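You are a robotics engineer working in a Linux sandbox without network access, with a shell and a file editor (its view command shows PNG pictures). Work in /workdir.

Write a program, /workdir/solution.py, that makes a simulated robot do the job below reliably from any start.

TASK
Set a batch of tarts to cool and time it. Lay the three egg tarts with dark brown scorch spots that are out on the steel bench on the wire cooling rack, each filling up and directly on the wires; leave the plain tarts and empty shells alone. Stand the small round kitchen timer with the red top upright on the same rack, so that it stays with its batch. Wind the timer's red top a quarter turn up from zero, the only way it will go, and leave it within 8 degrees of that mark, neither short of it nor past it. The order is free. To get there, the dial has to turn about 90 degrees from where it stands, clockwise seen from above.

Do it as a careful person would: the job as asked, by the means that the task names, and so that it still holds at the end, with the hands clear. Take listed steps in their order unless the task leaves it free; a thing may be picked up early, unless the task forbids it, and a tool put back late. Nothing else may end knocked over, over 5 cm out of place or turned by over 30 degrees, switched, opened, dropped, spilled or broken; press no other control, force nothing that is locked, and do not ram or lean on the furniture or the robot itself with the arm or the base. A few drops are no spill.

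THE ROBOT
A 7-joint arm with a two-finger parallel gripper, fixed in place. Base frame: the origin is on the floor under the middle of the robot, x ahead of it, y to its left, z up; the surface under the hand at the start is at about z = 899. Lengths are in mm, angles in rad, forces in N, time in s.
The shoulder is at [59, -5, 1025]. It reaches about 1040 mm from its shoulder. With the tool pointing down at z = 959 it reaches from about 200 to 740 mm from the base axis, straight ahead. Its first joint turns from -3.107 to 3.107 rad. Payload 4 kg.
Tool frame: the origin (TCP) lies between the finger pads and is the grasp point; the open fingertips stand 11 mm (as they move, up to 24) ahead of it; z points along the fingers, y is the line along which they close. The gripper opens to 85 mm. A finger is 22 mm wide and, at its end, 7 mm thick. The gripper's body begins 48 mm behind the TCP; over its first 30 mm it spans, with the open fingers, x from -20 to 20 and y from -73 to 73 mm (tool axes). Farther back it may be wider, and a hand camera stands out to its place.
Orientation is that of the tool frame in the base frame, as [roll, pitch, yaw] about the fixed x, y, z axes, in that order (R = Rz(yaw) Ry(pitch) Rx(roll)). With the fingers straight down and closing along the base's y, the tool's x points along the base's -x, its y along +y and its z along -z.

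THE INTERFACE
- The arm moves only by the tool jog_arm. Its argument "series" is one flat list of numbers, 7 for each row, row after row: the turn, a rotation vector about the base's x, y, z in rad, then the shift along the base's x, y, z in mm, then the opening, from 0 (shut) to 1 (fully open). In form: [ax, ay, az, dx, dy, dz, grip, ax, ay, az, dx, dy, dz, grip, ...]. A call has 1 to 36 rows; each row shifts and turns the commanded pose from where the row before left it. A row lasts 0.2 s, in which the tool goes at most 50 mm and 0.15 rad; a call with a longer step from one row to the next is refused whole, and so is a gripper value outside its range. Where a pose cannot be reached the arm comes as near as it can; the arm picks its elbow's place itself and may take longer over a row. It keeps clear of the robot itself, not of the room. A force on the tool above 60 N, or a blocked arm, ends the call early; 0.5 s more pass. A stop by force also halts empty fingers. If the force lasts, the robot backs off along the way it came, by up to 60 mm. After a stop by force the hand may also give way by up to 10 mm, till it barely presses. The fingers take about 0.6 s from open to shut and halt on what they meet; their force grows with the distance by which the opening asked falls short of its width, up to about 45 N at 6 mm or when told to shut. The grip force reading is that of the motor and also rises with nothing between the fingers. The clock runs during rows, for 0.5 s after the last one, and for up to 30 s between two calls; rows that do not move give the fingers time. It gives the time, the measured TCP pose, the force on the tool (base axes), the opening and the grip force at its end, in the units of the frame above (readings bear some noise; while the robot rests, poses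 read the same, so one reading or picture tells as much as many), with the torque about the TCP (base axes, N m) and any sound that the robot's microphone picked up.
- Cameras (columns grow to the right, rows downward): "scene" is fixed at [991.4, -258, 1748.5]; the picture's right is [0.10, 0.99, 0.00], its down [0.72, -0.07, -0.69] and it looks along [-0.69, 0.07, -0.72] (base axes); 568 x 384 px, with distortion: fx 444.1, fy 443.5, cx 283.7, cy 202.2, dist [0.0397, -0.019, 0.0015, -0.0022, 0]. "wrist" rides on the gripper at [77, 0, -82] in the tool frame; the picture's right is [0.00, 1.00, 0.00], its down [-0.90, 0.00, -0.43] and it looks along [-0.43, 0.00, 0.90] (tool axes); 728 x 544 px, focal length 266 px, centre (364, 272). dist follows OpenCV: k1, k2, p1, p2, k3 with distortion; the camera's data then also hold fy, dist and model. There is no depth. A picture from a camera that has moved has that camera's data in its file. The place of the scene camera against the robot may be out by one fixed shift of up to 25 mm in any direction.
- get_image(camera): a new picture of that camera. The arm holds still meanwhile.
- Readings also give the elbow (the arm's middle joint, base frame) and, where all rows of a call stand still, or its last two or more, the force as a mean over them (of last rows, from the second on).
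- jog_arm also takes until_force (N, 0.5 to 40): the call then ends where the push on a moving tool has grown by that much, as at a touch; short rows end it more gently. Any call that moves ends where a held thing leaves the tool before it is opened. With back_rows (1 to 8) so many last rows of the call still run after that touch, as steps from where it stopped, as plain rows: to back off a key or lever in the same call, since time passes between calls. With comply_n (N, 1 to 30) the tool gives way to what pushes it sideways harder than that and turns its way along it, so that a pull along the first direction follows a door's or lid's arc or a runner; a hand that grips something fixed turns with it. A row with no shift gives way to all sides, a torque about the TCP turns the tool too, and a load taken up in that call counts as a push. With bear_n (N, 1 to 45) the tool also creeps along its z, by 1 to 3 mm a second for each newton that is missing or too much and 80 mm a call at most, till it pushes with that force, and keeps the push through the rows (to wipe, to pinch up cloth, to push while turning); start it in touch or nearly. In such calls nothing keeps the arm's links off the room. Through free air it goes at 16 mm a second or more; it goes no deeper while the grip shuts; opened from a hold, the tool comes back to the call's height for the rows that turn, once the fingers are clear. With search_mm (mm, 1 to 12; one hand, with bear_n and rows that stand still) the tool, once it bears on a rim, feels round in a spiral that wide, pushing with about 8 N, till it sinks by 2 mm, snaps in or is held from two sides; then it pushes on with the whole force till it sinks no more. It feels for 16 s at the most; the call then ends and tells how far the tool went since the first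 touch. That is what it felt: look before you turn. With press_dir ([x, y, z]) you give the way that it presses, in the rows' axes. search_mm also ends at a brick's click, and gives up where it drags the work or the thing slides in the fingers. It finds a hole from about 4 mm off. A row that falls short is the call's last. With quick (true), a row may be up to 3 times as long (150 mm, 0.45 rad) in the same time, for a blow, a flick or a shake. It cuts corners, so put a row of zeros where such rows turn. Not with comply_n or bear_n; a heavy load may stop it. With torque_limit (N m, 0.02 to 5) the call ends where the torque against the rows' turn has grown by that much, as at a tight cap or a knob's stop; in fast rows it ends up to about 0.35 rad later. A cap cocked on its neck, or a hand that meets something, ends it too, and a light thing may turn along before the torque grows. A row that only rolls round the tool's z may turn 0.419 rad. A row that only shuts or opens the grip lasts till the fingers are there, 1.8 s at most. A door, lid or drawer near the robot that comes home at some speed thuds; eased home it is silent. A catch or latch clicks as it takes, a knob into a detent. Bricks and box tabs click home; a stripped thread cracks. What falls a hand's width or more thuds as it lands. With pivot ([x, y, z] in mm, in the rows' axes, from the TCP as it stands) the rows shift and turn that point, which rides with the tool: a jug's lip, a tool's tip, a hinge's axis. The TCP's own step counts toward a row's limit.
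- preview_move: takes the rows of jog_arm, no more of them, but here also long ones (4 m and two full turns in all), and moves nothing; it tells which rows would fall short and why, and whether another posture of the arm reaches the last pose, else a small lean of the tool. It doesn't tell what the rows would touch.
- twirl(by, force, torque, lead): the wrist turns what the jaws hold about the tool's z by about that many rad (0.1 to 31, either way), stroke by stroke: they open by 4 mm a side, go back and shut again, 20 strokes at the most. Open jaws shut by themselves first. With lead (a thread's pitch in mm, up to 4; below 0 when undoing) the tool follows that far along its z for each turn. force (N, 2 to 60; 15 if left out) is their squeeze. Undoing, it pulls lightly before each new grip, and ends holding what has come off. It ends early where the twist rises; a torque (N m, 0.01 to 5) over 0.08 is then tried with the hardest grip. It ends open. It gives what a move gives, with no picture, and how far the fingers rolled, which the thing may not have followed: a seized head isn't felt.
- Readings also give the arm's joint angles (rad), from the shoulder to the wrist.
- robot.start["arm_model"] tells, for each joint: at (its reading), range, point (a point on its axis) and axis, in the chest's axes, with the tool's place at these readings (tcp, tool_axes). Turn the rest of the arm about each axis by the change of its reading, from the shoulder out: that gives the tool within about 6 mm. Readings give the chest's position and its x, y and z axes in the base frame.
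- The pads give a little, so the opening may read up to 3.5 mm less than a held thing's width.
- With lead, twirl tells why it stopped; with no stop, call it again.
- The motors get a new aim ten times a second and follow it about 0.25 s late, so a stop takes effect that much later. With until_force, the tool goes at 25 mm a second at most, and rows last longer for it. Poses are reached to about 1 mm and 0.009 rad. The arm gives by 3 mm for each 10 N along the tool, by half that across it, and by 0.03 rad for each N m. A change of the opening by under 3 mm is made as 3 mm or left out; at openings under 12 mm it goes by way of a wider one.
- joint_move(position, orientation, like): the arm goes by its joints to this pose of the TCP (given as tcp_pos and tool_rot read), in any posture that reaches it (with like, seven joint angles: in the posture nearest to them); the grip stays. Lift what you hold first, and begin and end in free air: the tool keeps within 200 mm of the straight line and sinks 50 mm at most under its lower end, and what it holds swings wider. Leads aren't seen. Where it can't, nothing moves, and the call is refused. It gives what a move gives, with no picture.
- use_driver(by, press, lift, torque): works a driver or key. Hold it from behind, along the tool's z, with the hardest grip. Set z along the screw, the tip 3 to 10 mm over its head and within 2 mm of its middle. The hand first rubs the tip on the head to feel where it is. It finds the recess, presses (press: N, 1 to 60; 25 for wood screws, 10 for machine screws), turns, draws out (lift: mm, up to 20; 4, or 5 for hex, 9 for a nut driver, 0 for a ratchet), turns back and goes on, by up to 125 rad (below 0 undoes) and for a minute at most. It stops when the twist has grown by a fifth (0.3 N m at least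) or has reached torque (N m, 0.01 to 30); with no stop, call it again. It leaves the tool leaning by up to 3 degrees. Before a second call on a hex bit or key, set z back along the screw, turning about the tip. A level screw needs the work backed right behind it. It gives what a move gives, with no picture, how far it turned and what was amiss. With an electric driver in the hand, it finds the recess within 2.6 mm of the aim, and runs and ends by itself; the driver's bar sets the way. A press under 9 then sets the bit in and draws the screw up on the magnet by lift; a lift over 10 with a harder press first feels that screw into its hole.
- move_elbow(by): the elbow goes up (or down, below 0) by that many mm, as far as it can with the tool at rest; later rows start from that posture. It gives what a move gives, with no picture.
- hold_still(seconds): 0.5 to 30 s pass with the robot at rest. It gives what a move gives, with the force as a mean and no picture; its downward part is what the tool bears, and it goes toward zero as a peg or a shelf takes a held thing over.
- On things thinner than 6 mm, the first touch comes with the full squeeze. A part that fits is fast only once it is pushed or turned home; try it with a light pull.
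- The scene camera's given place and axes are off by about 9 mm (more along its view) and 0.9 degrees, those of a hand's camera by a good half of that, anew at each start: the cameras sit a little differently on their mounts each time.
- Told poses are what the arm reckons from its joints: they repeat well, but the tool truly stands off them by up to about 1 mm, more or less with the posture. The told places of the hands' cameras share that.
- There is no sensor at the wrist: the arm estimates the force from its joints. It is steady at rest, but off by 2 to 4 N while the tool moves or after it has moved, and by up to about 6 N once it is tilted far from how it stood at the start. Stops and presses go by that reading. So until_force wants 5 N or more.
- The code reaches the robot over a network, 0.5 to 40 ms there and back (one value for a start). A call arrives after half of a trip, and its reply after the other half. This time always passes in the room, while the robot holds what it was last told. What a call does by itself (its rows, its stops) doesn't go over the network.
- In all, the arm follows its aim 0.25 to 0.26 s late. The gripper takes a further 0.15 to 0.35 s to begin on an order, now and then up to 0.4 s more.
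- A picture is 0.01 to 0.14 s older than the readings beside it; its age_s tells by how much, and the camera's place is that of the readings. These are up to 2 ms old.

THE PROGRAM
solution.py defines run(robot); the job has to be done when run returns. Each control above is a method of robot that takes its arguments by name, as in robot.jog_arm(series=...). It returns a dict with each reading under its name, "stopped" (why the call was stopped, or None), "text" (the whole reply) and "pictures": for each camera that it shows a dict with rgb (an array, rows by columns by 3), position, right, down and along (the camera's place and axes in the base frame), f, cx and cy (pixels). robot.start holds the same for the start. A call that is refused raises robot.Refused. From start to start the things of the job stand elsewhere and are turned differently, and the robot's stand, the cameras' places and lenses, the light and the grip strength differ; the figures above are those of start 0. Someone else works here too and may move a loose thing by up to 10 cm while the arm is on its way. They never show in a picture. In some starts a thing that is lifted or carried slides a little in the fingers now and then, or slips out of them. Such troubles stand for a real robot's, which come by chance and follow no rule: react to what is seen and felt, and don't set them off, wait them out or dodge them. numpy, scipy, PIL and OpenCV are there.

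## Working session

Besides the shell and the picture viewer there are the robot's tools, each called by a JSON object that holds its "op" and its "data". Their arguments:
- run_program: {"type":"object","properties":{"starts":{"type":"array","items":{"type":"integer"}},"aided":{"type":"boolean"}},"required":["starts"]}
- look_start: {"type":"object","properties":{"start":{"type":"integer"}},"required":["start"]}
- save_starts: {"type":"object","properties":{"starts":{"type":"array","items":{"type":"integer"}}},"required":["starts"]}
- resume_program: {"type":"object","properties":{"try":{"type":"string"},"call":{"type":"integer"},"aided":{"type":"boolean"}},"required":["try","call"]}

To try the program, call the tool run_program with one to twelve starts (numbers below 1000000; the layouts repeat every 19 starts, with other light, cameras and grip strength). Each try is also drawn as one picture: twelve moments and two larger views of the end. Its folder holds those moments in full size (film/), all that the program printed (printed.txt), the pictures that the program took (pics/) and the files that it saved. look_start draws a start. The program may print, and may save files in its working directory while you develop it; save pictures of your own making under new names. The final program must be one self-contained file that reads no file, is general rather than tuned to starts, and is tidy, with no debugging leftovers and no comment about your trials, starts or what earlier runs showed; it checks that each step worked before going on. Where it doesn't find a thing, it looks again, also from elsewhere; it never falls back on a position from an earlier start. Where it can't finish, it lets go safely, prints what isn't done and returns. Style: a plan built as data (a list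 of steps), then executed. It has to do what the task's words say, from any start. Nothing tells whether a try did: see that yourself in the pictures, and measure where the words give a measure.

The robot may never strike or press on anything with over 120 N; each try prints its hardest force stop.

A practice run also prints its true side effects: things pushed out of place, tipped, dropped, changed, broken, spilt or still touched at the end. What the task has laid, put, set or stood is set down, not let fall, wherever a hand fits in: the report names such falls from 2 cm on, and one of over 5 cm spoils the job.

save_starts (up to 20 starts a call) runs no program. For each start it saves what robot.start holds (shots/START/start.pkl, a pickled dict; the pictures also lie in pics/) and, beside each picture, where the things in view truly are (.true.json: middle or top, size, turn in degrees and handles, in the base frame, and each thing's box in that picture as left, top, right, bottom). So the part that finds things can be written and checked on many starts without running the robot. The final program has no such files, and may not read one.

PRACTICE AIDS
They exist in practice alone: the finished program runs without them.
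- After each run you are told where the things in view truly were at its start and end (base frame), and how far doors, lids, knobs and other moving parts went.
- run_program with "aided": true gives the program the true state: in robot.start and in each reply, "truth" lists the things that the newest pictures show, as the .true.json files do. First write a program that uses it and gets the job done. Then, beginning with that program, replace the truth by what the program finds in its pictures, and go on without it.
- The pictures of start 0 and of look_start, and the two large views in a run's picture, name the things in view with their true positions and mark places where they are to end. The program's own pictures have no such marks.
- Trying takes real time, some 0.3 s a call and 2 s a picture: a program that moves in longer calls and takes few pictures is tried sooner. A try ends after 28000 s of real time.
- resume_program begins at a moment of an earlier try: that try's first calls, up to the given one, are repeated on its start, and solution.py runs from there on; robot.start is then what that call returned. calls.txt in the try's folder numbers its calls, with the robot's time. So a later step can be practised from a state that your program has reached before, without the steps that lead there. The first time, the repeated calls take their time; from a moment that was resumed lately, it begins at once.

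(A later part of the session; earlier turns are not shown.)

{"op": "run_program", "data": {"starts": [354468,257265,477989,875225,899283,937227,149320,733039,260061,203507,329005,745696]}}

```text
start 354468: the program ran to its end; ended at 214 s after 138 calls; force stops 0; side effects: none; picture: runs/052_start354468/film.png
truly, at the start (base frame, mm): portuguese egg tart middle [395.0, -588.0, 922.0], turned -134.0 degrees; cooling rack top [465.0, -103.0, 924.0], turned -98.0 degrees; portuguese egg tart middle [448.0, -381.0, 922.0], turned -65.0 degrees; portuguese egg tart middle [443.0, 313.0, 922.0], turned 73.0 degrees; kitchen timer middle [621.0, 200.0, 923.0], turned -24.0 degrees; dial middle [621.0, 200.0, 954.0], turned to 0.0 degrees (shut 0.0, open 355.0); cooling rack middle [465.0, -103.0, 915.0], turned -98.0 degrees
truly, at the end (base frame, mm): portuguese egg tart middle [408.0, -161.0, 940.0], turned -141.0 degrees; cooling rack top [465.0, -103.0, 924.0], turned -98.0 degrees; portuguese egg tart middle [499.0, -230.0, 940.0], turned -89.0 degrees; portuguese egg tart middle [533.0, 5.0, 940.0], turned 108.0 degrees; kitchen timer middle [517.0, -114.0, 941.0], turned -59.0 degrees; dial middle [517.0, -114.0, 972.0], turned to 90.2 degrees (shut 0.0, open 355.0); cooling rack middle [465.0, -103.0, 915.0], turned -98.0 degrees; pastry brush middle [691.0, -102.0, 913.0], turned -93.0 degrees; kitchen scale tare button middle [739.0, -292.0, 925.0], slid to -0.0 (shut 0.0, open 2.0); egg wash bowl middle [808.0, -66.0, 929.0], turned -93.0 degrees
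truly, parts that move: dial turns from 0 (shut) to 355 (open) degrees: 0 at the start, 0 to 91.8 on the way, 90.2 at the end; mini oven timer dial turns from 0 (shut) to 270 (open) degrees: 0 at the start, 0 to 0 on the way, 0 at the end; kitchen scale tare button slides from 0 (shut) to 2 (open) mm: -0 at the start, -0 to -0 on the way, -0 at the end; stationery drawer slides from 0 (shut) to 350 (open) mm: 0 at the start, 0 to 0 on the way, 0 at the end
find the rack, the tarts and the timer: done
put a tart on the rack: done
put a timer on the rack: done
put a tart on the rack: done
put a tart on the rack: done
wind the timer: done
check the rack with the hand clear: done
Done; the dial reads 90 degrees.

start 257265: the program ran to its end; ended at 194 s after 135 calls; force stops 0; side effects: none; picture: runs/052_start257265/film.png
truly, at the start (base frame, mm): portuguese egg tart middle [420.0, -319.0, 911.0], turned -13.0 degrees; cooling rack top [427.0, 28.0, 914.0], turned -108.0 degrees; portuguese egg tart middle [305.0, -410.0, 911.0], turned -73.0 degrees; portuguese egg tart middle [522.0, 412.0, 911.0], turned -146.0 degrees; kitchen timer middle [413.0, 412.0, 913.0], turned 99.0 degrees; dial middle [413.0, 412.0, 944.0], turned to 0.0 degrees (shut 0.0, open 355.0); cooling rack middle [427.0, 28.0, 905.0], turned -108.0 degrees; pastry brush middle [700.0, -27.0, 903.0], turned -97.0 degrees
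truly, at the end (base frame, mm): portuguese egg tart middle [445.0, -102.0, 929.0], turned -21.0 degrees; cooling rack top [427.0, 28.0, 914.0], turned -108.0 degrees; portuguese egg tart middle [364.0, -18.0, 929.0], turned -69.0 degrees; portuguese egg tart middle [517.0, 123.0, 929.0], turned -109.0 degrees; kitchen timer middle [483.0, 11.0, 931.0], turned 96.0 degrees; dial middle [483.0, 11.0, 962.0], turned to 89.4 degrees (shut 0.0, open 355.0); cooling rack middle [427.0, 28.0, 905.0], turned -108.0 degrees; pastry brush middle [700.0, -27.0, 903.0], turned -97.0 degrees
truly, parts that move: dial turns from 0 (shut) to 355 (open) degrees: 0 at the start, 0 to 90.2 on the way, 89.4 at the end; mini oven timer dial turns from 0 (shut) to 270 (open) degrees: 0 at the start, 0 to 0 on the way, 0 at the end; kitchen scale tare button slides from 0 (shut) to 2 (open) mm: -0 at the start, -0 to -0 on the way, -0 at the end; stationery drawer slides from 0 (shut) to 350 (open) mm: 0 at the start, 0 to 0 on the way, 0 at the end
find the rack, the tarts and the timer: done
put a tart on the rack: done
put a timer on the rack: done
put a tart on the rack: done
put a tart on the rack: done
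wind the timer: done
check the rack with the hand clear: done
Done; the dial reads 90 degrees.

start 477989: the program ran to its end; ended at 222 s after 143 calls; force stops 0; side effects: none; picture: runs/052_start477989/film.png
truly, at the start (base frame, mm): portuguese egg tart middle [12.0, -656.0, 919.0], turned -165.0 degrees; cooling rack top [267.0, -338.0, 922.0], turned -137.0 degrees; portuguese egg tart middle [163.0, -799.0, 919.0], turned 130.0 degrees; portuguese egg tart middle [562.0, 1.0, 919.0], turned 13.0 degrees; kitchen timer middle [573.0, -149.0, 921.0], turned -32.0 degrees; dial middle [573.0, -149.0, 951.0], turned to 0.0 degrees (shut 0.0, open 355.0); cooling rack middle [267.0, -338.0, 913.0], turned -137.0 degrees; fork-crimped curry puff middle [650.0, -364.0, 936.0], turned -137.0 degrees
truly, at the end (base frame, mm): portuguese egg tart middle [221.0, -459.0, 937.0], turned 155.0 degrees; cooling rack top [268.0, -338.0, 922.0], turned -137.0 degrees; portuguese egg tart middle [145.0, -403.0, 937.0], turned 142.0 degrees; portuguese egg tart middle [391.0, -295.0, 937.0], turned 46.0 degrees; kitchen timer middle [304.0, -375.0, 939.0], turned -46.0 degrees; dial middle [304.0, -375.0, 969.0], turned to 93.1 degrees (shut 0.0, open 355.0); cooling rack middle [268.0, -338.0, 913.0], turned -137.0 degrees; pastry brush middle [424.0, -472.0, 911.0], turned -137.0 degrees; kitchen scale tare button middle [328.0, -644.0, 923.0], slid to -0.0 (shut 0.0, open 2.0); egg wash bowl middle [534.0, -527.0, 927.0], turned -137.0 degrees
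truly, parts that move: dial turns from 0 (shut) to 355 (open) degrees: 0 at the start, 0 to 94.2 on the way, 93.1 at the end; mini oven temperature dial turns from 0 (shut) to 270 (open) degrees: 0 at the start, 0 to 0 on the way, 0 at the end; mini oven timer dial turns from 0 (shut) to 270 (open) degrees: 0 at the start, 0 to 0 on the way, 0 at the end; kitchen scale tare button slides from 0 (shut) to 2 (open) mm: -0 at the start, -0 to -0 on the way, -0 at the end; mini oven door turns from 0 (shut) to 88 (open) degrees: -0 at the start, -0 to -0 on the way, -0 at the end; four-tart box lid turns from 0 (shut) to 115 (open) degrees: 98 at the start, 98 to 98 on the way, 98 at the end
find the rack, the tarts and the timer: done
put a timer on the rack: the timer is not between the fingers
put a timer on the rack: done
put a tart on the rack: done
put a tart on the rack: done
put a tart on the rack: done
wind the timer: done
check the rack with the hand clear: done
Done; the dial reads 94 degrees.

start 875225: the program ran to its end; ended at 218 s after 137 calls; force stops 0; side effects: none; picture: runs/052_start875225/film.png
truly, at the start (base frame, mm): portuguese egg tart middle [10.0, -538.0, 908.0], turned -116.0 degrees; cooling rack top [280.0, -281.0, 911.0], turned -129.0 degrees; portuguese egg tart middle [67.0, -633.0, 908.0], turned 61.0 degrees; portuguese egg tart middle [545.0, 59.0, 908.0], turned 31.0 degrees; kitchen timer middle [566.0, -137.0, 910.0], turned -121.0 degrees; dial middle [566.0, -137.0, 941.0], turned to 0.0 degrees (shut 0.0, open 355.0); cooling rack middle [280.0, -281.0, 902.0], turned -129.0 degrees
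truly, at the end (base frame, mm): portuguese egg tart middle [246.0, -409.0, 926.0], turned -144.0 degrees; cooling rack top [280.0, -281.0, 911.0], turned -129.0 degrees; portuguese egg tart middle [205.0, -303.0, 926.0], turned 36.0 degrees; portuguese egg tart middle [396.0, -226.0, 926.0], turned 23.0 degrees; kitchen timer middle [321.0, -318.0, 928.0], turned 173.0 degrees; dial middle [321.0, -318.0, 959.0], turned to 90.0 degrees (shut 0.0, open 355.0); cooling rack middle [280.0, -281.0, 902.0], turned -129.0 degrees; pastry brush middle [454.0, -392.0, 900.0], turned -129.0 degrees; kitchen scale tare button middle [383.0, -575.0, 912.0], slid to -0.0 (shut 0.0, open 2.0); egg wash bowl middle [570.0, -431.0, 916.0], turned -129.0 degrees
truly, parts that move: dial turns from 0 (shut) to 355 (open) degrees: 0 at the start, 0 to 91.6 on the way, 90 at the end; mini oven timer dial turns from 0 (shut) to 270 (open) degrees: 0 at the start, 0 to 0 on the way, 0 at the end; mini oven temperature dial turns from 0 (shut) to 270 (open) degrees: 0 at the start, 0 to 0 on the way, 0 at the end; kitchen scale tare button slides from 0 (shut) to 2 (open) mm: -0 at the start, -0 to -0 on the way, -0 at the end; mini oven door turns from 0 (shut) to 88 (open) degrees: -0 at the start, -0 to -0 on the way, -0 at the end
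find the rack, the tarts and the timer: done
put a timer on the rack: done
put a tart on the rack: done
put a tart on the rack: done
put a tart on the rack: done
wind the timer: done
check the rack with the hand clear: done
Done; the dial reads 91 degrees.

start 899283: the program ran to its end; ended at 193 s after 124 calls; force stops 0; side effects: none; picture: runs/052_start899283/film.png
truly, at the start (base frame, mm): portuguese egg tart middle [413.0, -343.0, 908.0], turned 110.0 degrees; cooling rack top [519.0, -74.0, 910.0], turned 90.0 degrees; portuguese egg tart middle [445.0, -577.0, 908.0], turned 66.0 degrees; portuguese egg tart middle [523.0, 294.0, 908.0], turned 1.0 degrees; kitchen timer middle [607.0, 247.0, 909.0], turned 1.0 degrees; dial middle [607.0, 247.0, 940.0], turned to 0.0 degrees (shut 0.0, open 355.0); cooling rack middle [519.0, -74.0, 901.0], turned 90.0 degrees; stationery drawer middle [550.0, -268.0, 750.0], slid to 0.0 (shut 0.0, open 350.0); tongs middle [684.0, -427.0, 907.0], turned -93.0 degrees; pastry brush middle [727.0, -90.0, 899.0], turned -93.0 degrees; kitchen scale tare button middle [776.0, -280.0, 911.0], slid to -0.0 (shut 0.0, open 2.0)
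truly, at the end (base frame, mm): portuguese egg tart middle [571.0, -185.0, 926.0], turned 94.0 degrees; cooling rack top [519.0, -74.0, 910.0], turned 90.0 degrees; portuguese egg tart middle [478.0, -205.0, 926.0], turned 57.0 degrees; portuguese egg tart middle [569.0, 52.0, 926.0], turned 40.0 degrees; kitchen timer middle [571.0, -68.0, 927.0], turned -8.0 degrees; dial middle [571.0, -68.0, 958.0], turned to 88.9 degrees (shut 0.0, open 355.0); cooling rack middle [519.0, -74.0, 901.0], turned 90.0 degrees; pastry brush middle [727.0, -90.0, 899.0], turned -93.0 degrees; egg wash bowl middle [844.0, -54.0, 915.0], turned -93.0 degrees; fork-crimped curry puff middle [815.0, 145.0, 925.0], turned -93.0 degrees
truly, parts that move: dial turns from 0 (shut) to 355 (open) degrees: 0 at the start, 0 to 90 on the way, 88.9 at the end; stationery drawer slides from 0 (shut) to 350 (open) mm: 0 at the start, 0 to 0 on the way, 0 at the end; kitchen scale tare button slides from 0 (shut) to 2 (open) mm: -0 at the start, -0 to -0 on the way, -0 at the end; mini oven door turns from 0 (shut) to 88 (open) degrees: -0 at the start, -0 to -0 on the way, -0 at the end
find the rack, the tarts and the timer: done
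put a tart on the rack: done
put a timer on the rack: done
put a tart on the rack: done
put a tart on the rack: done
wind the timer: done
check the rack with the hand clear: done
Done; the dial reads 90 degrees.

start 937227: the program ran to its end; ended at 186 s after 124 calls; force stops 0; side effects: none; picture: runs/052_start937227/film.png
truly, at the start (base frame, mm): portuguese egg tart middle [404.0, -349.0, 918.0], turned -92.0 degrees; cooling rack top [405.0, -57.0, 920.0], turned -94.0 degrees; portuguese egg tart middle [355.0, -509.0, 918.0], turned 170.0 degrees; portuguese egg tart middle [351.0, 284.0, 918.0], turned 19.0 degrees; kitchen timer middle [531.0, 235.0, 920.0], turned -3.0 degrees; dial middle [531.0, 235.0, 950.0], turned to 0.0 degrees (shut 0.0, open 355.0); cooling rack middle [405.0, -57.0, 911.0], turned -94.0 degrees; pastry brush middle [611.0, -49.0, 909.0], turned -94.0 degrees; fork-crimped curry puff middle [702.0, 185.0, 935.0], turned -94.0 degrees; floured pastry board middle [702.0, 183.0, 913.0], turned -94.0 degrees; egg wash bowl middle [728.0, -14.0, 925.0], turned -94.0 degrees; kitchen scale tare button middle [657.0, -240.0, 921.0], slid to -0.0 (shut 0.0, open 2.0)
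truly, at the end (base frame, mm): portuguese egg tart middle [450.0, -179.0, 936.0], turned -112.0 degrees; cooling rack top [405.0, -57.0, 920.0], turned -94.0 degrees; portuguese egg tart middle [353.0, -188.0, 936.0], turned 140.0 degrees; portuguese egg tart middle [467.0, 57.0, 936.0], turned 31.0 degrees; kitchen timer middle [457.0, -61.0, 938.0], turned -38.0 degrees; dial middle [457.0, -61.0, 968.0], turned to 93.9 degrees (shut 0.0, open 355.0); cooling rack middle [405.0, -57.0, 911.0], turned -94.0 degrees; pastry brush middle [611.0, -49.0, 909.0], turned -94.0 degrees; kitchen scale tare button middle [657.0, -240.0, 921.0], slid to -0.0 (shut 0.0, open 2.0); egg wash bowl middle [728.0, -14.0, 925.0], turned -94.0 degrees
truly, parts that move: dial turns from 0 (shut) to 355 (open) degrees: 0 at the start, 0 to 95.2 on the way, 93.9 at the end; kitchen scale tare button slides from 0 (shut) to 2 (open) mm: -0 at the start, -0 to -0 on the way, -0 at the end; mini oven timer dial turns from 0 (shut) to 270 (open) degrees: 0 at the start, 0 to 0 on the way, 0 at the end; stationery drawer slides from 0 (shut) to 350 (open) mm: 0 at the start, 0 to 0 on the way, 0 at the end
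find the rack, the tarts and the timer: done
put a tart on the rack: done
put a timer on the rack: done
put a tart on the rack: done
put a tart on the rack: done
wind the timer: done
check the rack with the hand clear: done
Done; the dial reads 94 degrees.

start 149320: the program ran to its end; ended at 208 s after 129 calls; force stops 0; side effects: none; picture: runs/052_start149320/film.png
truly, at the start (base frame, mm): portuguese egg tart middle [33.0, -655.0, 910.0], turned -131.0 degrees; cooling rack top [341.0, -352.0, 913.0], turned 46.0 degrees; portuguese egg tart middle [198.0, -673.0, 910.0], turned 118.0 degrees; portuguese egg tart middle [645.0, -53.0, 910.0], turned 46.0 degrees; kitchen timer middle [703.0, -289.0, 912.0], turned -172.0 degrees; dial middle [703.0, -289.0, 942.0], turned to 0.0 degrees (shut 0.0, open 355.0); cooling rack middle [341.0, -352.0, 904.0], turned 46.0 degrees; pastry tool drawer middle [626.0, -204.0, 752.0], slid to 0.0 (shut 0.0, open 350.0)
truly, at the end (base frame, mm): portuguese egg tart middle [216.0, -424.0, 928.0], turned -150.0 degrees; cooling rack top [341.0, -352.0, 913.0], turned 46.0 degrees; portuguese egg tart middle [301.0, -481.0, 928.0], turned 119.0 degrees; portuguese egg tart middle [459.0, -304.0, 928.0], turned 91.0 degrees; kitchen timer middle [376.0, -388.0, 930.0], turned 171.0 degrees; dial middle [376.0, -388.0, 960.0], turned to 87.5 degrees (shut 0.0, open 355.0); cooling rack middle [341.0, -352.0, 904.0], turned 46.0 degrees; pastry brush middle [521.0, -560.0, 902.0], turned -139.0 degrees
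truly, parts that move: dial turns from 0 (shut) to 355 (open) degrees: 0 at the start, 0 to 89.2 on the way, 87.5 at the end; pastry tool drawer slides from 0 (shut) to 350 (open) mm: 0 at the start, 0 to 0 on the way, 0 at the end; stationery drawer slides from 0 (shut) to 350 (open) mm: 0 at the start, 0 to 0 on the way, 0 at the end; kitchen scale tare button slides from 0 (shut) to 2 (open) mm: -0 at the start, -0 to -0 on the way, -0 at the end; mini oven door turns from 0 (shut) to 88 (open) degrees: -0 at the start, -0 to -0 on the way, -0 at the end; mini oven timer dial turns from 0 (shut) to 270 (open) degrees: 0 at the start, 0 to 0 on the way, 0 at the end
find the rack, the tarts and the timer: done
put a tart on the rack: done
put a timer on the rack: done
put a tart on the rack: done
put a tart on the rack: done
wind the timer: done
check the rack with the hand clear: done
Done; the dial reads 88 degrees.

start 733039: the program ran to its end; ended at 198 s after 123 calls; force stops 0; side effects: none; picture: runs/052_start733039/film.png
truly, at the start (base frame, mm): portuguese egg tart middle [16.0, -590.0, 914.0], turned -137.0 degrees; cooling rack top [338.0, -349.0, 917.0], turned -131.0 degrees; portuguese egg tart middle [194.0, -639.0, 914.0], turned -14.0 degrees; portuguese egg tart middle [650.0, 78.0, 914.0], turned -155.0 degrees; kitchen timer middle [615.0, -98.0, 916.0], turned -155.0 degrees; dial middle [615.0, -98.0, 946.0], turned to 0.0 degrees (shut 0.0, open 355.0); cooling rack middle [338.0, -349.0, 908.0], turned -131.0 degrees
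truly, at the end (base frame, mm): portuguese egg tart middle [218.0, -423.0, 932.0], turned -167.0 degrees; cooling rack top [338.0, -349.0, 917.0], turned -131.0 degrees; portuguese egg tart middle [301.0, -472.0, 932.0], turned -35.0 degrees; portuguese egg tart middle [457.0, -292.0, 932.0], turned -120.0 degrees; kitchen timer middle [379.0, -381.0, 934.0], turned -169.0 degrees; dial middle [379.0, -381.0, 964.0], turned to 88.4 degrees (shut 0.0, open 355.0); cooling rack middle [338.0, -349.0, 908.0], turned -131.0 degrees; pastry brush middle [507.0, -466.0, 906.0], turned -131.0 degrees; kitchen scale tare button middle [429.0, -646.0, 918.0], slid to -0.0 (shut 0.0, open 2.0); egg wash bowl middle [622.0, -509.0, 922.0], turned -131.0 degrees
truly, parts that move: dial turns from 0 (shut) to 355 (open) degrees: 0 at the start, 0 to 90.2 on the way, 88.4 at the end; mini oven temperature dial turns from 0 (shut) to 270 (open) degrees: 0 at the start, 0 to 0 on the way, 0 at the end; mini oven timer dial turns from 0 (shut) to 270 (open) degrees: 0 at the start, 0 to 0 on the way, 0 at the end; kitchen scale tare button slides from 0 (shut) to 2 (open) mm: -0 at the start, -0 to -0 on the way, -0 at the end; stationery drawer slides from 0 (shut) to 350 (open) mm: 0 at the start, 0 to 0 on the way, 0 at the end; mini oven door turns from 0 (shut) to 88 (open) degrees: -0 at the start, -0 to -0 on the way, -0 at the end
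find the rack, the tarts and the timer: done
put a tart on the rack: done
put a timer on the rack: done
put a tart on the rack: done
put a tart on the rack: done
wind the timer: done
check the rack with the hand clear: done
Done; the dial reads 88 degrees.

start 260061: the program ran to its end; ended at 207 s after 131 calls; force stops 0; side effects: none; picture: runs/052_start260061/film.png
truly, at the start (base frame, mm): portuguese egg tart middle [152.0, -617.0, 914.0], turned -143.0 degrees; cooling rack top [342.0, -268.0, 917.0], turned -135.0 degrees; portuguese egg tart middle [20.0, -667.0, 914.0], turned -67.0 degrees; portuguese egg tart middle [651.0, -188.0, 914.0], turned 72.0 degrees; kitchen timer middle [544.0, 6.0, 916.0], turned 95.0 degrees; dial middle [544.0, 6.0, 946.0], turned to 0.0 degrees (shut 0.0, open 355.0); cooling rack middle [342.0, -268.0, 908.0], turned -135.0 degrees
truly, at the end (base frame, mm): portuguese egg tart middle [296.0, -389.0, 932.0], turned -125.0 degrees; cooling rack top [342.0, -268.0, 917.0], turned -135.0 degrees; portuguese egg tart middle [217.0, -332.0, 932.0], turned -85.0 degrees; portuguese egg tart middle [303.0, -230.0, 932.0], turned 16.0 degrees; kitchen timer middle [378.0, -302.0, 934.0], turned 93.0 degrees; dial middle [378.0, -302.0, 964.0], turned to 93.6 degrees (shut 0.0, open 355.0); cooling rack middle [342.0, -268.0, 908.0], turned -135.0 degrees; pastry brush middle [475.0, -471.0, 906.0], turned -136.0 degrees; fork-crimped curry puff middle [700.0, -361.0, 931.0], turned -136.0 degrees; egg wash bowl middle [585.0, -525.0, 922.0], turned -136.0 degrees
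truly, parts that move: dial turns from 0 (shut) to 355 (open) degrees: 0 at the start, 0 to 94.8 on the way, 93.6 at the end; mini oven temperature dial turns from 0 (shut) to 270 (open) degrees: 0 at the start, 0 to 0 on the way, 0 at the end; mini oven timer dial turns from 0 (shut) to 270 (open) degrees: 0 at the start, 0 to 0 on the way, 0 at the end; kitchen scale tare button slides from 0 (shut) to 2 (open) mm: -0 at the start, -0 to -0 on the way, -0 at the end; mini oven door turns from 0 (shut) to 88 (open) degrees: -0 at the start, -0 to -0 on the way, -0 at the end
find the rack, the tarts and the timer: done
put a tart on the rack: done
put a timer on the rack: done
put a tart on the rack: done
put a tart on the rack: done
wind the timer: done
check the rack with the hand clear: done
Done; the dial reads 94 degrees.

start 203507: the program ran to its end; ended at 204 s after 126 calls; force stops 0; side effects: none; picture: runs/052_start203507/film.png
truly, at the start (base frame, mm): portuguese egg tart middle [387.0, -410.0, 911.0], turned 177.0 degrees; cooling rack top [525.0, -78.0, 914.0], turned -96.0 degrees; portuguese egg tart middle [407.0, -568.0, 911.0], turned -36.0 degrees; portuguese egg tart middle [453.0, 258.0, 911.0], turned 86.0 degrees; kitchen timer middle [453.0, 364.0, 913.0], turned 176.0 degrees; dial middle [453.0, 364.0, 943.0], turned to 0.0 degrees (shut 0.0, open 355.0); cooling rack middle [525.0, -78.0, 905.0], turned -96.0 degrees; pastry brush middle [731.0, -76.0, 903.0], turned -96.0 degrees; egg wash bowl middle [849.0, -44.0, 919.0], turned -96.0 degrees; kitchen scale tare button middle [772.0, -268.0, 915.0], slid to -0.0 (shut 0.0, open 2.0); stationery drawer middle [507.0, -283.0, 753.0], slid to 0.0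 (shut 0.0, open 350.0); fork-crimped curry puff middle [829.0, 155.0, 928.0], turned -96.0 degrees; floured pastry board middle [828.0, 154.0, 907.0], turned -96.0 degrees
truly, at the end (base frame, mm): portuguese egg tart middle [568.0, -195.0, 929.0], turned 163.0 degrees; cooling rack top [525.0, -78.0, 914.0], turned -96.0 degrees; portuguese egg tart middle [473.0, -205.0, 929.0], turned -57.0 degrees; portuguese egg tart middle [470.0, -69.0, 929.0], turned 127.0 degrees; kitchen timer middle [576.0, -78.0, 931.0], turned 172.0 degrees; dial middle [576.0, -78.0, 961.0], turned to 91.9 degrees (shut 0.0, open 355.0); cooling rack middle [525.0, -78.0, 905.0], turned -96.0 degrees; pastry brush middle [731.0, -76.0, 903.0], turned -96.0 degrees; kitchen scale tare button middle [772.0, -268.0, 915.0], slid to -0.0 (shut 0.0, open 2.0); egg wash bowl middle [849.0, -44.0, 919.0], turned -96.0 degrees
truly, parts that move: dial turns from 0 (shut) to 355 (open) degrees: 0 at the start, 0 to 93.3 on the way, 91.9 at the end; kitchen scale tare button slides from 0 (shut) to 2 (open) mm: -0 at the start, -0 to -0 on the way, -0 at the end; stationery drawer slides from 0 (shut) to 350 (open) mm: 0 at the start, 0 to 0 on the way, 0 at the end; mini oven temperature dial turns from 0 (shut) to 270 (open) degrees: 0 at the start, 0 to 0 on the way, 0 at the end; mini oven timer dial turns from 0 (shut) to 270 (open) degrees: 0 at the start, 0 to 0 on the way, 0 at the end; pastry tool drawer slides from 0 (shut) to 350 (open) mm: 0 at the start, 0 to 0 on the way, 0 at the end; four-tart box lid turns from 0 (shut) to 115 (open) degrees: 88.3 at the start, 88.3 to 88.3 on the way, 88.3 at the end; mini oven door turns from 0 (shut) to 88 (open) degrees: -0 at the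 start, -0 to -0 on the way, -0 at the end
find the rack, the tarts and the timer: done
put a tart on the rack: done
put a tart on the rack: done
put a timer on the rack: done
put a tart on the rack: done
wind the timer: done
check the rack with the hand clear: done
Done; the dial reads 92 degrees.

start 329005: the program ran to its end; ended at 208 s after 137 calls; force stops 0; side effects: none; picture: runs/052_start329005/film.png
truly, at the start (base frame, mm): portuguese egg tart middle [412.0, -519.0, 911.0], turned 147.0 degrees; cooling rack top [454.0, 79.0, 914.0], turned 104.0 degrees; portuguese egg tart middle [400.0, -314.0, 911.0], turned -21.0 degrees; portuguese egg tart middle [409.0, 458.0, 911.0], turned 147.0 degrees; kitchen timer middle [582.0, 523.0, 913.0], turned 2.0 degrees; dial middle [582.0, 523.0, 944.0], turned to 0.0 degrees (shut 0.0, open 355.0); mini oven temperature dial middle [688.0, 443.0, 1088.0], turned to 0.0 degrees (shut 0.0, open 270.0); cooling rack middle [454.0, 79.0, 905.0], turned 104.0 degrees; mini oven timer dial middle [688.0, 443.0, 989.0], turned to 0.0 degrees (shut 0.0, open 270.0); pastry tool drawer middle [491.0, 296.0, 753.0], slid to 0.0 (shut 0.0, open 350.0); fork-crimped curry puff middle [734.0, 259.0, 928.0], turned -89.0 degrees; floured pastry board middle [734.0, 257.0, 907.0], turned -89.0 degrees
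truly, at the end (base frame, mm): portuguese egg tart middle [425.0, 8.0, 929.0], turned 148.0 degrees; cooling rack top [454.0, 79.0, 914.0], turned 104.0 degrees; portuguese egg tart middle [534.0, -22.0, 929.0], turned -31.0 degrees; portuguese egg tart middle [381.0, 200.0, 929.0], turned 179.0 degrees; kitchen timer middle [503.0, 93.0, 931.0], turned -17.0 degrees; dial middle [503.0, 93.0, 962.0], turned to 93.4 degrees (shut 0.0, open 355.0); cooling rack middle [454.0, 79.0, 905.0], turned 104.0 degrees; pastry brush middle [663.0, 18.0, 903.0], turned -89.0 degrees; fork-crimped curry puff middle [734.0, 259.0, 928.0], turned -89.0 degrees; egg wash bowl middle [777.0, 63.0, 919.0], turned -89.0 degrees; floured pastry board middle [734.0, 257.0, 907.0], turned -89.0 degrees; mini oven temperature dial middle [688.0, 443.0, 1088.0], turned to 0.0 degrees (shut 0.0, open 270.0)
truly, parts that move: dial turns from 0 (shut) to 355 (open) degrees: 0 at the start, 0 to 94.8 on the way, 93.4 at the end; mini oven temperature dial turns from 0 (shut) to 270 (open) degrees: 0 at the start, 0 to 0 on the way, 0 at the end; mini oven timer dial turns from 0 (shut) to 270 (open) degrees: 0 at the start, 0 to 0 on the way, 0 at the end; pastry tool drawer slides from 0 (shut) to 350 (open) mm: 0 at the start, 0 to 0 on the way, 0 at the end; kitchen scale tare button slides from 0 (shut) to 2 (open) mm: -0 at the start, -0 to -0 on the way, -0 at the end; mini oven door turns from 0 (shut) to 88 (open) degrees: -0 at the start, -0 to -0 on the way, -0 at the end
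find the rack, the tarts and the timer: done
put a tart on the rack: done
put a tart on the rack: done
put a timer on the rack: done
put a tart on the rack: done
wind the timer: done
check the rack with the hand clear: done
Done; the dial reads 93 degrees.

start 745696: the program ran to its end; ended at 196 s after 126 calls; force stops 0; side effects: none; picture: runs/052_start745696/film.png
truly, at the start (base frame, mm): portuguese egg tart middle [111.0, -629.0, 906.0], turned 94.0 degrees; cooling rack top [376.0, -283.0, 909.0], turned 29.0 degrees; portuguese egg tart middle [42.0, -536.0, 906.0], turned 164.0 degrees; portuguese egg tart middle [698.0, -10.0, 906.0], turned 169.0 degrees; kitchen timer middle [658.0, -117.0, 908.0], turned -29.0 degrees; dial middle [658.0, -117.0, 939.0], turned to 0.0 degrees (shut 0.0, open 355.0); cooling rack middle [376.0, -283.0, 900.0], turned 29.0 degrees
truly, at the end (base frame, mm): portuguese egg tart middle [301.0, -275.0, 924.0], turned 89.0 degrees; cooling rack top [376.0, -283.0, 909.0], turned 29.0 degrees; portuguese egg tart middle [300.0, -388.0, 924.0], turned 120.0 degrees; portuguese egg tart middle [507.0, -272.0, 924.0], turned -163.0 degrees; kitchen timer middle [403.0, -329.0, 926.0], turned -34.0 degrees; dial middle [403.0, -329.0, 957.0], turned to 89.6 degrees (shut 0.0, open 355.0); cooling rack middle [376.0, -283.0, 900.0], turned 29.0 degrees; pastry brush middle [566.0, -463.0, 898.0], turned -134.0 degrees
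truly, parts that move: dial turns from 0 (shut) to 355 (open) degrees: 0 at the start, 0 to 90.5 on the way, 89.6 at the end; mini oven temperature dial turns from 0 (shut) to 270 (open) degrees: 0 at the start, 0 to 0 on the way, 0 at the end; kitchen scale tare button slides from 0 (shut) to 2 (open) mm: -0 at the start, -0 to -0 on the way, -0 at the end; mini oven timer dial turns from 0 (shut) to 270 (open) degrees: 0 at the start, 0 to 0 on the way, 0 at the end; pastry tool drawer slides from 0 (shut) to 350 (open) mm: 0 at the start, 0 to 0 on the way, 0 at the end; mini oven door turns from 0 (shut) to 88 (open) degrees: -0 at the start, -0 to -0 on the way, -0 at the end; stationery drawer slides from 0 (shut) to 350 (open) mm: 0 at the start, 0 to 0 on the way, 0 at the end
find the rack, the tarts and the timer: done
put a timer on the rack: done
put a tart on the rack: done
put a tart on the rack: done
put a tart on the rack: done
wind the timer: done
check the rack with the hand clear: done
Done; the dial reads 90 degrees.
```

```bash
cd /workdir && cmp solution.py dev/good_v6.py && echo same && wc -l solution.py && ls runs | tail -15 && sed -n 1,420p solution.py
```

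```text
same
1228 solution.py
051_start12
051_start14
051_start17
052_start149320
052_start203507
052_start257265
052_start260061
052_start329005
052_start354468
052_start477989
052_start733039
052_start745696
052_start875225
052_start899283
052_start937227
"""Sets three scorched egg tarts and a kitchen timer on the cooling rack and winds the timer.

Lengths are in mm, angles in rad unless a name says degrees. Everything is found with the wrist
camera, whose mount is first calibrated against the robot's own fingers.
"""
import itertools
from dataclasses import dataclass

import cv2
import numpy as np
from scipy import ndimage, optimize
from scipy.spatial.transform import Rotation

UP = np.array([0.0, 0.0, 1.0])

# The robot.
SHOULDER = np.array([60.0, 0.0, 1025.0])
UPPER_ARM, FOREARM = 421.0, 314.0
TOOL_LENGTH = 310.0            # wrist centre to TCP
OPEN = 85.0
NOMINAL_BENCH = 899.0          # good to about 1 cm; the camera refines it

# Outline of an open finger pad as the hand camera sees it: (start, end, outward direction), tool frame.
PAD_EDGES = [
    ((10.7, 43.0, 8.5), (10.7, 48.0, 8.5), (0, 0, 1)),
    ((4.7, 42.6, 11.5), (-5.3, 42.6, 11.5), (0, -1, 0)),
    ((-11.3, 42.6, 4.0), (-11.3, 42.6, -9.0), (0, -1, 0)),
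    ((-11.3, 42.6, -10.0), (-11.3, 42.6, -23.0), (0, -1, 0)),
    ((-11.3, 43.2, -25.2), (-11.3, 45.5, -25.2), (0, 0, -1)),
    ((7.7, 54.7, -3.0), (7.7, 54.7, -19.0), (0, 1, 0)),
]

# Levels of saturation: glare makes a thing pale, and only a strong colour stands out against wood.
PALE, PLAIN, STRONG = 0.11, 0.17, 0.33

# The rack.
RACK_HALF = np.array([200.0, 130.0])
RACK_HEIGHT = 18.0

# Places on the rack (along, across), mostly on its far half, which never overhangs the bench.
SLOTS = {
    "tart": [(-118, 55), (118, 55), (-62, -45), (62, -45), (0, -55), (-135, -40), (135, -40)],
    "timer": [(0, 52), (-40, 58), (40, 58)],
}
CARRY_LIFTS = (38.0, 60.0, 92.0)   # foot of a carried thing over the bench: the lowest that is clear
GREATEST_SLIDE = 25.0              # a timer that has slid farther in the fingers is gripped anew

# The timer's dial, in degrees.
QUARTER_TURN, ALLOWED_MISS = 90.0, 8.0
DIAL_AIM = QUARTER_TURN + 1.5      # the clockwork runs back by a tenth of a degree each second
DIAL_TOLERANCE = 4.5               # a reading farther off the aim is corrected
DIAL_RUN_BACK = 1.5                # between a reading and the end of the next stroke
DIAL_PLAY, DIAL_SLIP = 1.2, 0.025  # what a stroke loses to the pads and to the body: fixed, and per degree
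BEARINGS = np.arange(0, 360, 0.5)
SIDE_HEIGHTS = np.arange(24.0, 47.6, 0.75)


@dataclass(frozen=True)
class Kind:
    """Shape of a round thing; heights count from its foot."""
    name: str
    radius: float
    height: float
    rings: tuple               # (radius, height) of the circles that span its coloured part
    face: float                # height at which the coloured part is widest
    grasp: float               # height of the TCP when holding it
    opening: float             # opening that holds it; a tart is soft and gets only about 2 N

    def shape(self):
        """Points round its coloured part."""
        circle = np.array([heading(angle) for angle in np.linspace(0, 2 * np.pi, 120, endpoint=False)])
        return np.vstack([radius * circle + height * UP for radius, height in self.rings])


TART = Kind("tart", 36.5, 31.0, ((33.1, 27.8), (35.8, 24.8), (34.2, 19.3)), 25.0, 24.0, 63.0)
TIMER = Kind("timer", 31.0, 61.0, ((30.5, 49.0), (28.5, 55.3), (19.3, 61.4)), 52.0, 36.0, 50.0)

# A tart that lies on its side: the lean of its axis, and the height of its middle.
TIPPED_LEAN, TIPPED_MIDDLE = np.radians(60), 26.5


def heading(angle):
    return np.array([np.cos(angle), np.sin(angle), 0.0])


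def azimuth(point):
    return np.arctan2(point[1] - SHOULDER[1], point[0] - SHOULDER[0])


def wrap(angle):
    return (angle + np.pi) % (2 * np.pi) - np.pi


def flat_distance(a, b):
    return np.linalg.norm((np.asarray(a) - b)[..., :2], axis=-1)


def tool_axes(yaw, tilt=0.0):
    """Fingers down with the camera on the side of yaw, then swung out that way by tilt."""
    x = np.cos(tilt) * heading(yaw) + np.sin(tilt) * UP
    z = np.sin(tilt) * heading(yaw) - np.cos(tilt) * UP
    return np.column_stack([x, np.cross(z, x), z])


def hand_boxes(gap):
    """The gripper as boxes (low corner, high corner) in the tool frame."""
    half, ahead = gap / 2, min(13.0, 0.33 * (OPEN - gap))
    boxes = [((-20, -36, -78), (20, 36, -48))]
    for side in (-1, 1):
        boxes.append(((-11, side * half, ahead - 28), (11, side * (half + 11), ahead + 11)))
        boxes.append(((-17, side * (half - 6), ahead - 40), (17, side * (half + 28), ahead - 26)))
        boxes.append(((-20, side * 20, -72), (20, side * 73, ahead - 40)))
    return np.array(boxes, float)


def box_points(box, counts=(2, 2, 2)):
    return np.array(list(itertools.product(*(np.linspace(a, b, n) for a, b, n in zip(*box, counts)))))


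# ---------------------------------------------------------------------------------------------
# Seeing
# ---------------------------------------------------------------------------------------------

class View:
    """A wrist picture with the pose of the camera and of the hand."""

    def __init__(self, picture, tcp, axes, gap, mount_shift):
        self.rgb = picture["rgb"].astype(np.float32)
        self.grey = self.rgb.mean(axis=2)
        self.f, self.centre = picture["f"], np.array([picture["cx"], picture["cy"]]) - 0.5
        self.axes = np.column_stack([picture["right"], picture["down"], picture["along"]])
        self.told_origin = np.asarray(picture["position"], float)
        self.tcp, self.tool, self.gap = tcp, axes, gap
        self.set_mount(mount_shift)

    def set_mount(self, shift):
        """Applies the camera's offset from its told place and works out what the hand hides."""
        self.origin = self.told_origin + self.axes @ shift
        free = np.ones(self.grey.shape, np.uint8)
        for box in hand_boxes(self.gap):
            corners = self.project(box_points(box) @ self.tool.T + self.tcp)
            cv2.fillConvexPoly(free, cv2.convexHull(corners.round().astype(np.int32)), 0)
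        self.free = cv2.erode(free, np.ones((5, 5), np.uint8), borderValue=0).astype(np.float32)
        self.colour = self._balanced()

    def _balanced(self):
        """The picture with its colour cast taken out, judged by the greyish pixels."""
        top, low = self.rgb.max(axis=2), self.rgb.min(axis=2)
        greyish = (self.free > 0) & (low > 0.65 * top) & (low > 50) & (top < 245)
        if greyish.sum() < 1000:
            return self.rgb
        cast = np.median(self.rgb[greyish] / self.grey[greyish][:, None], axis=0)
        fade = np.clip((255 - low) / 25, 0, 1)[..., None]      # burnt-out pixels have no cast
        return self.rgb / (1 + (cast - 1) * fade)

    def project(self, points):
        local = (points - self.origin) @ self.axes
        return self.centre + self.f * local[..., :2] / np.maximum(local[..., 2:], 1.0)

    def at(self, image, points):
        """Values of an image of this view at points of the room."""
        return sample(image, self.project(points))


def sample(image, pixels):
    grid = pixels.astype(np.float32).reshape(-1, pixels.shape[-2], 2)
    values = cv2.remap(image, grid, None, cv2.INTER_LINEAR, borderValue=0)
    return values.reshape(pixels.shape[:-1] + image.shape[2:])


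def level_grid(centre, half, step, z):
    """A square of level points; the first index runs along x, the second along y."""
    ticks = np.arange(-half, half + step / 2, step)
    x, y = np.meshgrid(centre[0] + ticks, centre[1] + ticks, indexing="ij")
    return np.stack([x, y, np.full_like(x, z)], axis=-1)


def calibrate_mount(views):
    """Finds the camera's shift (camera axes) that lays the pad outline on the open fingers."""
    view = views[0]
    points, outward = [], []
    for (start, end, out), side in itertools.product(PAD_EDGES, (-1, 1)):
        points.append(np.linspace(start, end, 8) * [1, side, 1])
        outward.append(np.tile(out, (8, 1)) * [1, side, 1])
    origin = np.mean([v.tool.T @ (v.told_origin - v.tcp) for v in views], axis=0)
    axes = np.mean([v.tool.T @ v.axes for v in views], axis=0)
    points, outward = (np.vstack(points) - origin) @ axes, np.vstack(outward) @ axes
    mean = np.mean([v.grey for v in views], axis=0)
    mean = (mean / np.median(mean)).astype(np.float32)

    def contrast(shifts, image, width):
        def pixels(local):
            return view.centre + view.f * local[..., :2] / local[..., 2:]
        local = points - shifts[:, None]
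        inner, outer = (sample(image, pixels(local + s * width * outward)) for s in (-1, 1))
        return np.sqrt(np.maximum(outer - inner, 0) + 0.02).mean(axis=1)

    shifts = box_points(((-18, -18, -36), (18, 18, 36)), (25, 25, 37))
    soft = cv2.GaussianBlur(mean, (0, 0), 1.5)
    shift = shifts[np.argmax(contrast(shifts, soft, 1.2))]
    sharp = cv2.GaussianBlur(mean, (0, 0), 0.7)
    for reach in (3.0, 1.0, 0.3):
        shifts = shift + box_points(((-reach,) * 3, (reach,) * 3), (13, 13, 13))
        shift = shifts[np.argmax(contrast(shifts, sharp, 0.4))]
    return shift


def colour_mask(view, kind, level=PLAIN):
    """Pixels as golden as a tart, or as red as the timer's top, from a level of saturation on."""
    r, g, b = cv2.split(cv2.GaussianBlur(view.colour, (0, 0), 0.8))
    hue = (g - b) / np.maximum(r - b, 1)
    if kind is TIMER:
        return ((r - g > np.maximum(level * (r + 10), 25)) & (hue < 0.33)).astype(np.float32)
    return ((r - b > np.maximum(level * (r + 10), 18)) & (hue > 0.3) & (hue < 1.15)).astype(np.float32)


def round_patches(view, kind, floor):
    """Rough feet of the round patches in a picture that have the colour and size of a kind."""
    step = 3.0
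    grid = level_grid(view.origin, 660, step, floor + kind.face)
    free = view.at(view.free, grid)
    radius = np.linalg.norm(level_grid((0, 0), 60, step, 0), axis=-1) / kind.radius
    disc, ring = radius < 0.85, (radius > 1.15) & (radius < 1.45)

    def share(image, zone):
        return cv2.filter2D(image, -1, (zone / zone.sum()).astype(np.float32))

    masks = [view.at(colour_mask(view, kind, level) * view.free, grid) for level in (PALE, STRONG)]
    free_ring = np.maximum(share(free, ring), 0.3)
    score = np.max([share(mask, disc) - share(mask, ring) / free_ring for mask in masks], axis=0)
    score[share(free, radius < 1.0) < 0.85] = 0
    score = cv2.GaussianBlur(score, (0, 0), 1.5)
    peaks = (score > 0.5) & (score == ndimage.maximum_filter(score, 17))
    return [point - kind.face * UP for point in grid[peaks]]


def fit_outline(view, kind, foot, height_doubt):
    """Fits a thing's shape to its outline. Returns its foot and the share of outline that fits."""
    r, g, b = cv2.split(view.colour)
    chroma = cv2.GaussianBlur(r - (g if kind is TIMER else b), (0, 0), 0.7)
    shape = kind.shape()
    normals = np.array([heading(angle)[:2] for angle in np.linspace(0, 2 * np.pi, 60, endpoint=False)])
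    expected, foot = foot[2], np.array(foot, float)
    for window in (10.0, 6.0, 4.0, 3.0):
        rim = shape[np.argmax(view.project(shape + foot) @ normals.T, axis=0)] + foot
        pixels = view.project(rim)
        scale = view.f / ((rim - view.origin) @ view.axes[:, 2]).mean()
        offsets = np.linspace(-1, 1, 41) * max(window * scale, 2.5)
        line = pixels[:, None] + offsets[:, None] * normals[:, None]
        drop = sample(chroma, line - 0.7 * normals[:, None]) - sample(chroma, line + 0.7 * normals[:, None])
        edge = offsets[np.argmax(drop * np.hanning(61)[10:-10], axis=1)] / scale
        seen = (sample(view.free, line).min(axis=1) > 0.5) & (drop.max(axis=1) > 5)
        if seen.sum() < 12:
            return foot, 0.0
        slopes = ((view.project(rim + np.eye(3)[:, None]) - pixels) * normals).sum(axis=2).T / scale
        change = np.zeros(3)
        for _ in range(6):
            weight = seen / (1 + ((edge - slopes @ change) / (0.25 * window)) ** 2)
            pull = np.array([1e-3, 1e-3, 4.0 / height_doubt ** 2])
            change = np.linalg.solve(slopes.T * weight @ slopes + np.diag(pull),
                                     slopes.T @ (weight * edge) + pull * (expected - foot[2]) * UP)
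        foot += change
    return foot, float(np.mean(seen & (np.abs(edge - slopes @ change) < 2.0)))


def scorched_share(view, foot):
    """The share of a tart's top that is far darker and browner than the rest of it."""
    grid = level_grid(foot, 30, 1.0, foot[2] + TART.face)
    inside = (flat_distance(grid, foot) < 29) & (view.at(view.free, grid) > 0.5)
    if inside.sum() < 500:
        return 0.0
    r, g, b = view.at(view.colour, grid)[inside].T
    return float(np.mean((g < 0.55 * np.median(g)) & (g / (r + 1) < 0.8 * np.median(g / (r + 1)))))


def overlap(views, masks, points):
    """How well the outline of some points agrees with the masks of the views, from 0 to 1."""
    shared, joint = 0.0, 1.0
    for view, mask in zip(views, masks):
        hull = cv2.convexHull((16 * view.project(points)).astype(np.int32))
        inside = cv2.fillConvexPoly(np.zeros(mask.shape, np.uint8), hull, 1, shift=4)
        near = cv2.polylines(inside.copy(), [hull], True, 1, 24, shift=4)
        shared += mask[inside > 0].sum()
        joint += view.free[inside > 0].sum() + mask[near > inside].sum()
    return shared / joint


def slide_in_hand(view, kind, foot):
    """By how much a held thing hangs lower than where its foot should be."""
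    masks, shape = [colour_mask(view, kind) * view.free], kind.shape()[::4] + foot
    ahead = np.cross(UP, view.tool[:, 1])
    shifts = [out * ahead - down * UP for out in range(-12, 13, 3) for down in range(0, 46, 2)]
    return -max(shifts, key=lambda shift: overlap([view], masks, shape + shift))[2]


def find_tipped_tart(views, around, support):
    """The middle of a tart that lies on its side near a point, and the way its filling faces; or None."""
    masks = [colour_mask(view, TART) * view.free for view in views]
    shape = TART.shape()[::6] - TART.height / 2 * UP

    def middle(x, lean):
        return np.array([x[0], x[1], support(x) + (TIPPED_MIDDLE if lean else TART.height / 2)])

    def mismatch(x, lean):
        points = Rotation.from_rotvec(lean * heading(x[2] / 30 + np.pi / 2)).apply(shape) + middle(x, lean)
        return 1 - overlap(views, masks, points)

    def fit(guess, lean):
        options = {"initial_simplex": guess + np.vstack([np.zeros(3), 5 * np.eye(3)]), "maxfev": 50}
        return optimize.minimize(mismatch, guess, (lean,), method="Nelder-Mead", options=options)

    grid = level_grid(around, 170, 3.0, support(around) + TIPPED_MIDDLE + 5)
    golden = cv2.GaussianBlur(np.mean([v.at(m, grid) for v, m in zip(views, masks)], axis=0), (0, 0), 5)
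    patches = grid[(golden > 0.3) & (golden == ndimage.maximum_filter(golden, 21))]
    for patch in sorted(patches, key=lambda point: flat_distance(point, around))[:4]:
        guesses = [np.append((patch - 9 * heading(yaw))[:2], 30 * yaw) for yaw in np.arange(16) * np.pi / 8]
        guesses.sort(key=lambda guess: mismatch(guess, TIPPED_LEAN))
        tipped = min((fit(guess, TIPPED_LEAN) for guess in guesses[:3]), key=lambda result: result.fun)
        standing = fit(patch * [1, 1, 0], 0.0)
        if tipped.fun < min(0.3, 0.8 * standing.fun):
            return middle(tipped.x, TIPPED_LEAN), tipped.x[2] / 30
    return None


@dataclass
class Rack:
    """Middle of the rack's top, and the direction across it that leads away from the robot."""
    centre: np.ndarray
    yaw: float

    def point(self, along, across):
        return self.centre + along * heading(self.yaw + np.pi / 2) + across * heading(self.yaw)

    def margin(self, points):
        """How far points lie inside the rack's frame."""
        axes = np.column_stack([heading(self.yaw + np.pi / 2), heading(self.yaw)])
        return (RACK_HALF - np.abs((points - self.centre) @ axes)).min(axis=-1)


def sharp_cells(view, grid):
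    """The cells of a level grid that a picture shows, and shows finely enough to tell wires."""
    rays = grid - view.origin
    cell_per_pixel = np.abs(rays @ view.axes[:, 2]) ** 1.5 / np.sqrt(np.abs(rays[..., 2])) / view.f
    return (view.at(view.free, grid) > 0.99) & (cell_per_pixel < 2.3)


def wire_evidence(views, grid):
    """Per cell of a 2 mm grid: above 0 where there is fine texture, below 0 where it is smooth."""
    total, count = np.zeros(grid.shape[:2], np.float32), np.zeros(grid.shape[:2], np.float32)
    for view in views:
        grey = view.at(cv2.GaussianBlur(view.grey, (0, 0), 0.6), grid)
        local = cv2.GaussianBlur(grey, (0, 0), 1.8)
        detail = cv2.GaussianBlur(np.abs(grey - local) / (local + 30), (0, 0), 1.8)
        coloured = view.at(colour_mask(view, TART) + colour_mask(view, TIMER), grid) > 0.2
        texture = np.clip(np.log((detail + 1e-4) / 0.016), -1, 1)
        burnt_out = local > np.where(texture > 0, 250, 238)
        seen = ndimage.minimum_filter(sharp_cells(view, grid) & ~coloured, 7) & ~burnt_out
        total += seen * texture
        count += seen
    return total / np.maximum(count, 1)


def find_rack(views, around, half, known=None):
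    """The pose where a frame of the rack's size holds the most wires; None if they do not fill it.

    A pose that is known already is kept unless the pictures clearly speak against it."""
    grid = level_grid(around, half, 2.0, around[2])
    evidence = wire_evidence(views, grid)
    coarse = cv2.blur(evidence, (3, 3))[::3, ::3]
    middle = (len(coarse) - 1) / 2

    def worth(rack):
        return float((evidence * np.clip(rack.margin(grid) / 2 + 0.5, 0, 1)).sum()) / RACK_HALF.prod()

    best, found = -np.inf, None
    for yaw in np.radians(np.arange(0, 180, 2.0)):
        turn = np.array([[np.cos(yaw), -np.sin(yaw)], [np.sin(yaw), np.cos(yaw)]])
        turned = ndimage.affine_transform(coarse, turn, middle - turn @ [middle, middle], order=1)
        score = ndimage.uniform_filter(turned, (RACK_HALF[::-1] / 3).round().astype(int), mode="constant")
        cell = np.unravel_index(np.argmax(score), score.shape)
        if score[cell] > best:
            offset = 6.0 * turn @ (np.array(cell) - middle)
            best, found = score[cell], Rack(around + np.append(offset, 0), yaw)
    found.yaw += np.pi * (np.cos(found.yaw - azimuth(found.centre)) < 0)

    def nudged(x):
        return Rack(found.centre + [x[0], x[1], 0], wrap(found.yaw + x[2] / 200))

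    start = np.vstack([np.zeros(3), 5 * np.eye(3)])
    found = nudged(optimize.minimize(lambda x: -worth(nudged(x)), start[0], method="Nelder-Mead",
                                     options={"initial_simplex": start, "xatol": 0.5, "maxfev": 80}).x)
    if known is not None and worth(found) < worth(known) + 0.04:
        return known
    return found if np.mean(evidence[found.margin(grid) > 0] > 0) > 0.72 else None


def rack_has_moved(view, rack):
    """Whether a close view shows bare bench inside the rack's frame, or wires outside it."""
    grid = level_grid(rack.centre, 290, 2.0, rack.centre[2])
    evidence, margin = wire_evidence([view], grid), rack.margin(grid)
    bare = 4.0 * np.sum((evidence < 0) & (margin > 12))
    stray = 4.0 * np.sum((evidence > 0) & (margin < -12) & (margin > -45))
    return bare > 1800 or stray > 4000


def bench_direction(views, rack):
    """The direction from the bench's front to its back, from the straight edges in view."""
    grid = level_grid(rack.centre, 700, 2.5, rack.centre[2])
    votes = np.zeros(90)
    for view in views:
        grey = cv2.GaussianBlur(view.at(view.grey, grid), (0, 0), 1.5)
        gx, gy = np.gradient(grey)
        use = ndimage.minimum_filter(sharp_cells(view, grid), 11) & (rack.margin(grid) < -15)
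        use &= (flat_distance(grid, SHOULDER) > 300) & (np.hypot(gx, gy) > 2.5)
        votes += np.bincount(np.degrees(np.arctan2(gy, gx)[use]).round().astype(int) % 90, minlength=90)
    angle = np.radians(np.argmax(ndimage.gaussian_filter1d(votes, 1.5, mode="wrap")))
    return rack.yaw + wrap(4 * (angle - rack.yaw)) / 4


def clutter_points(view, around, floor):
```

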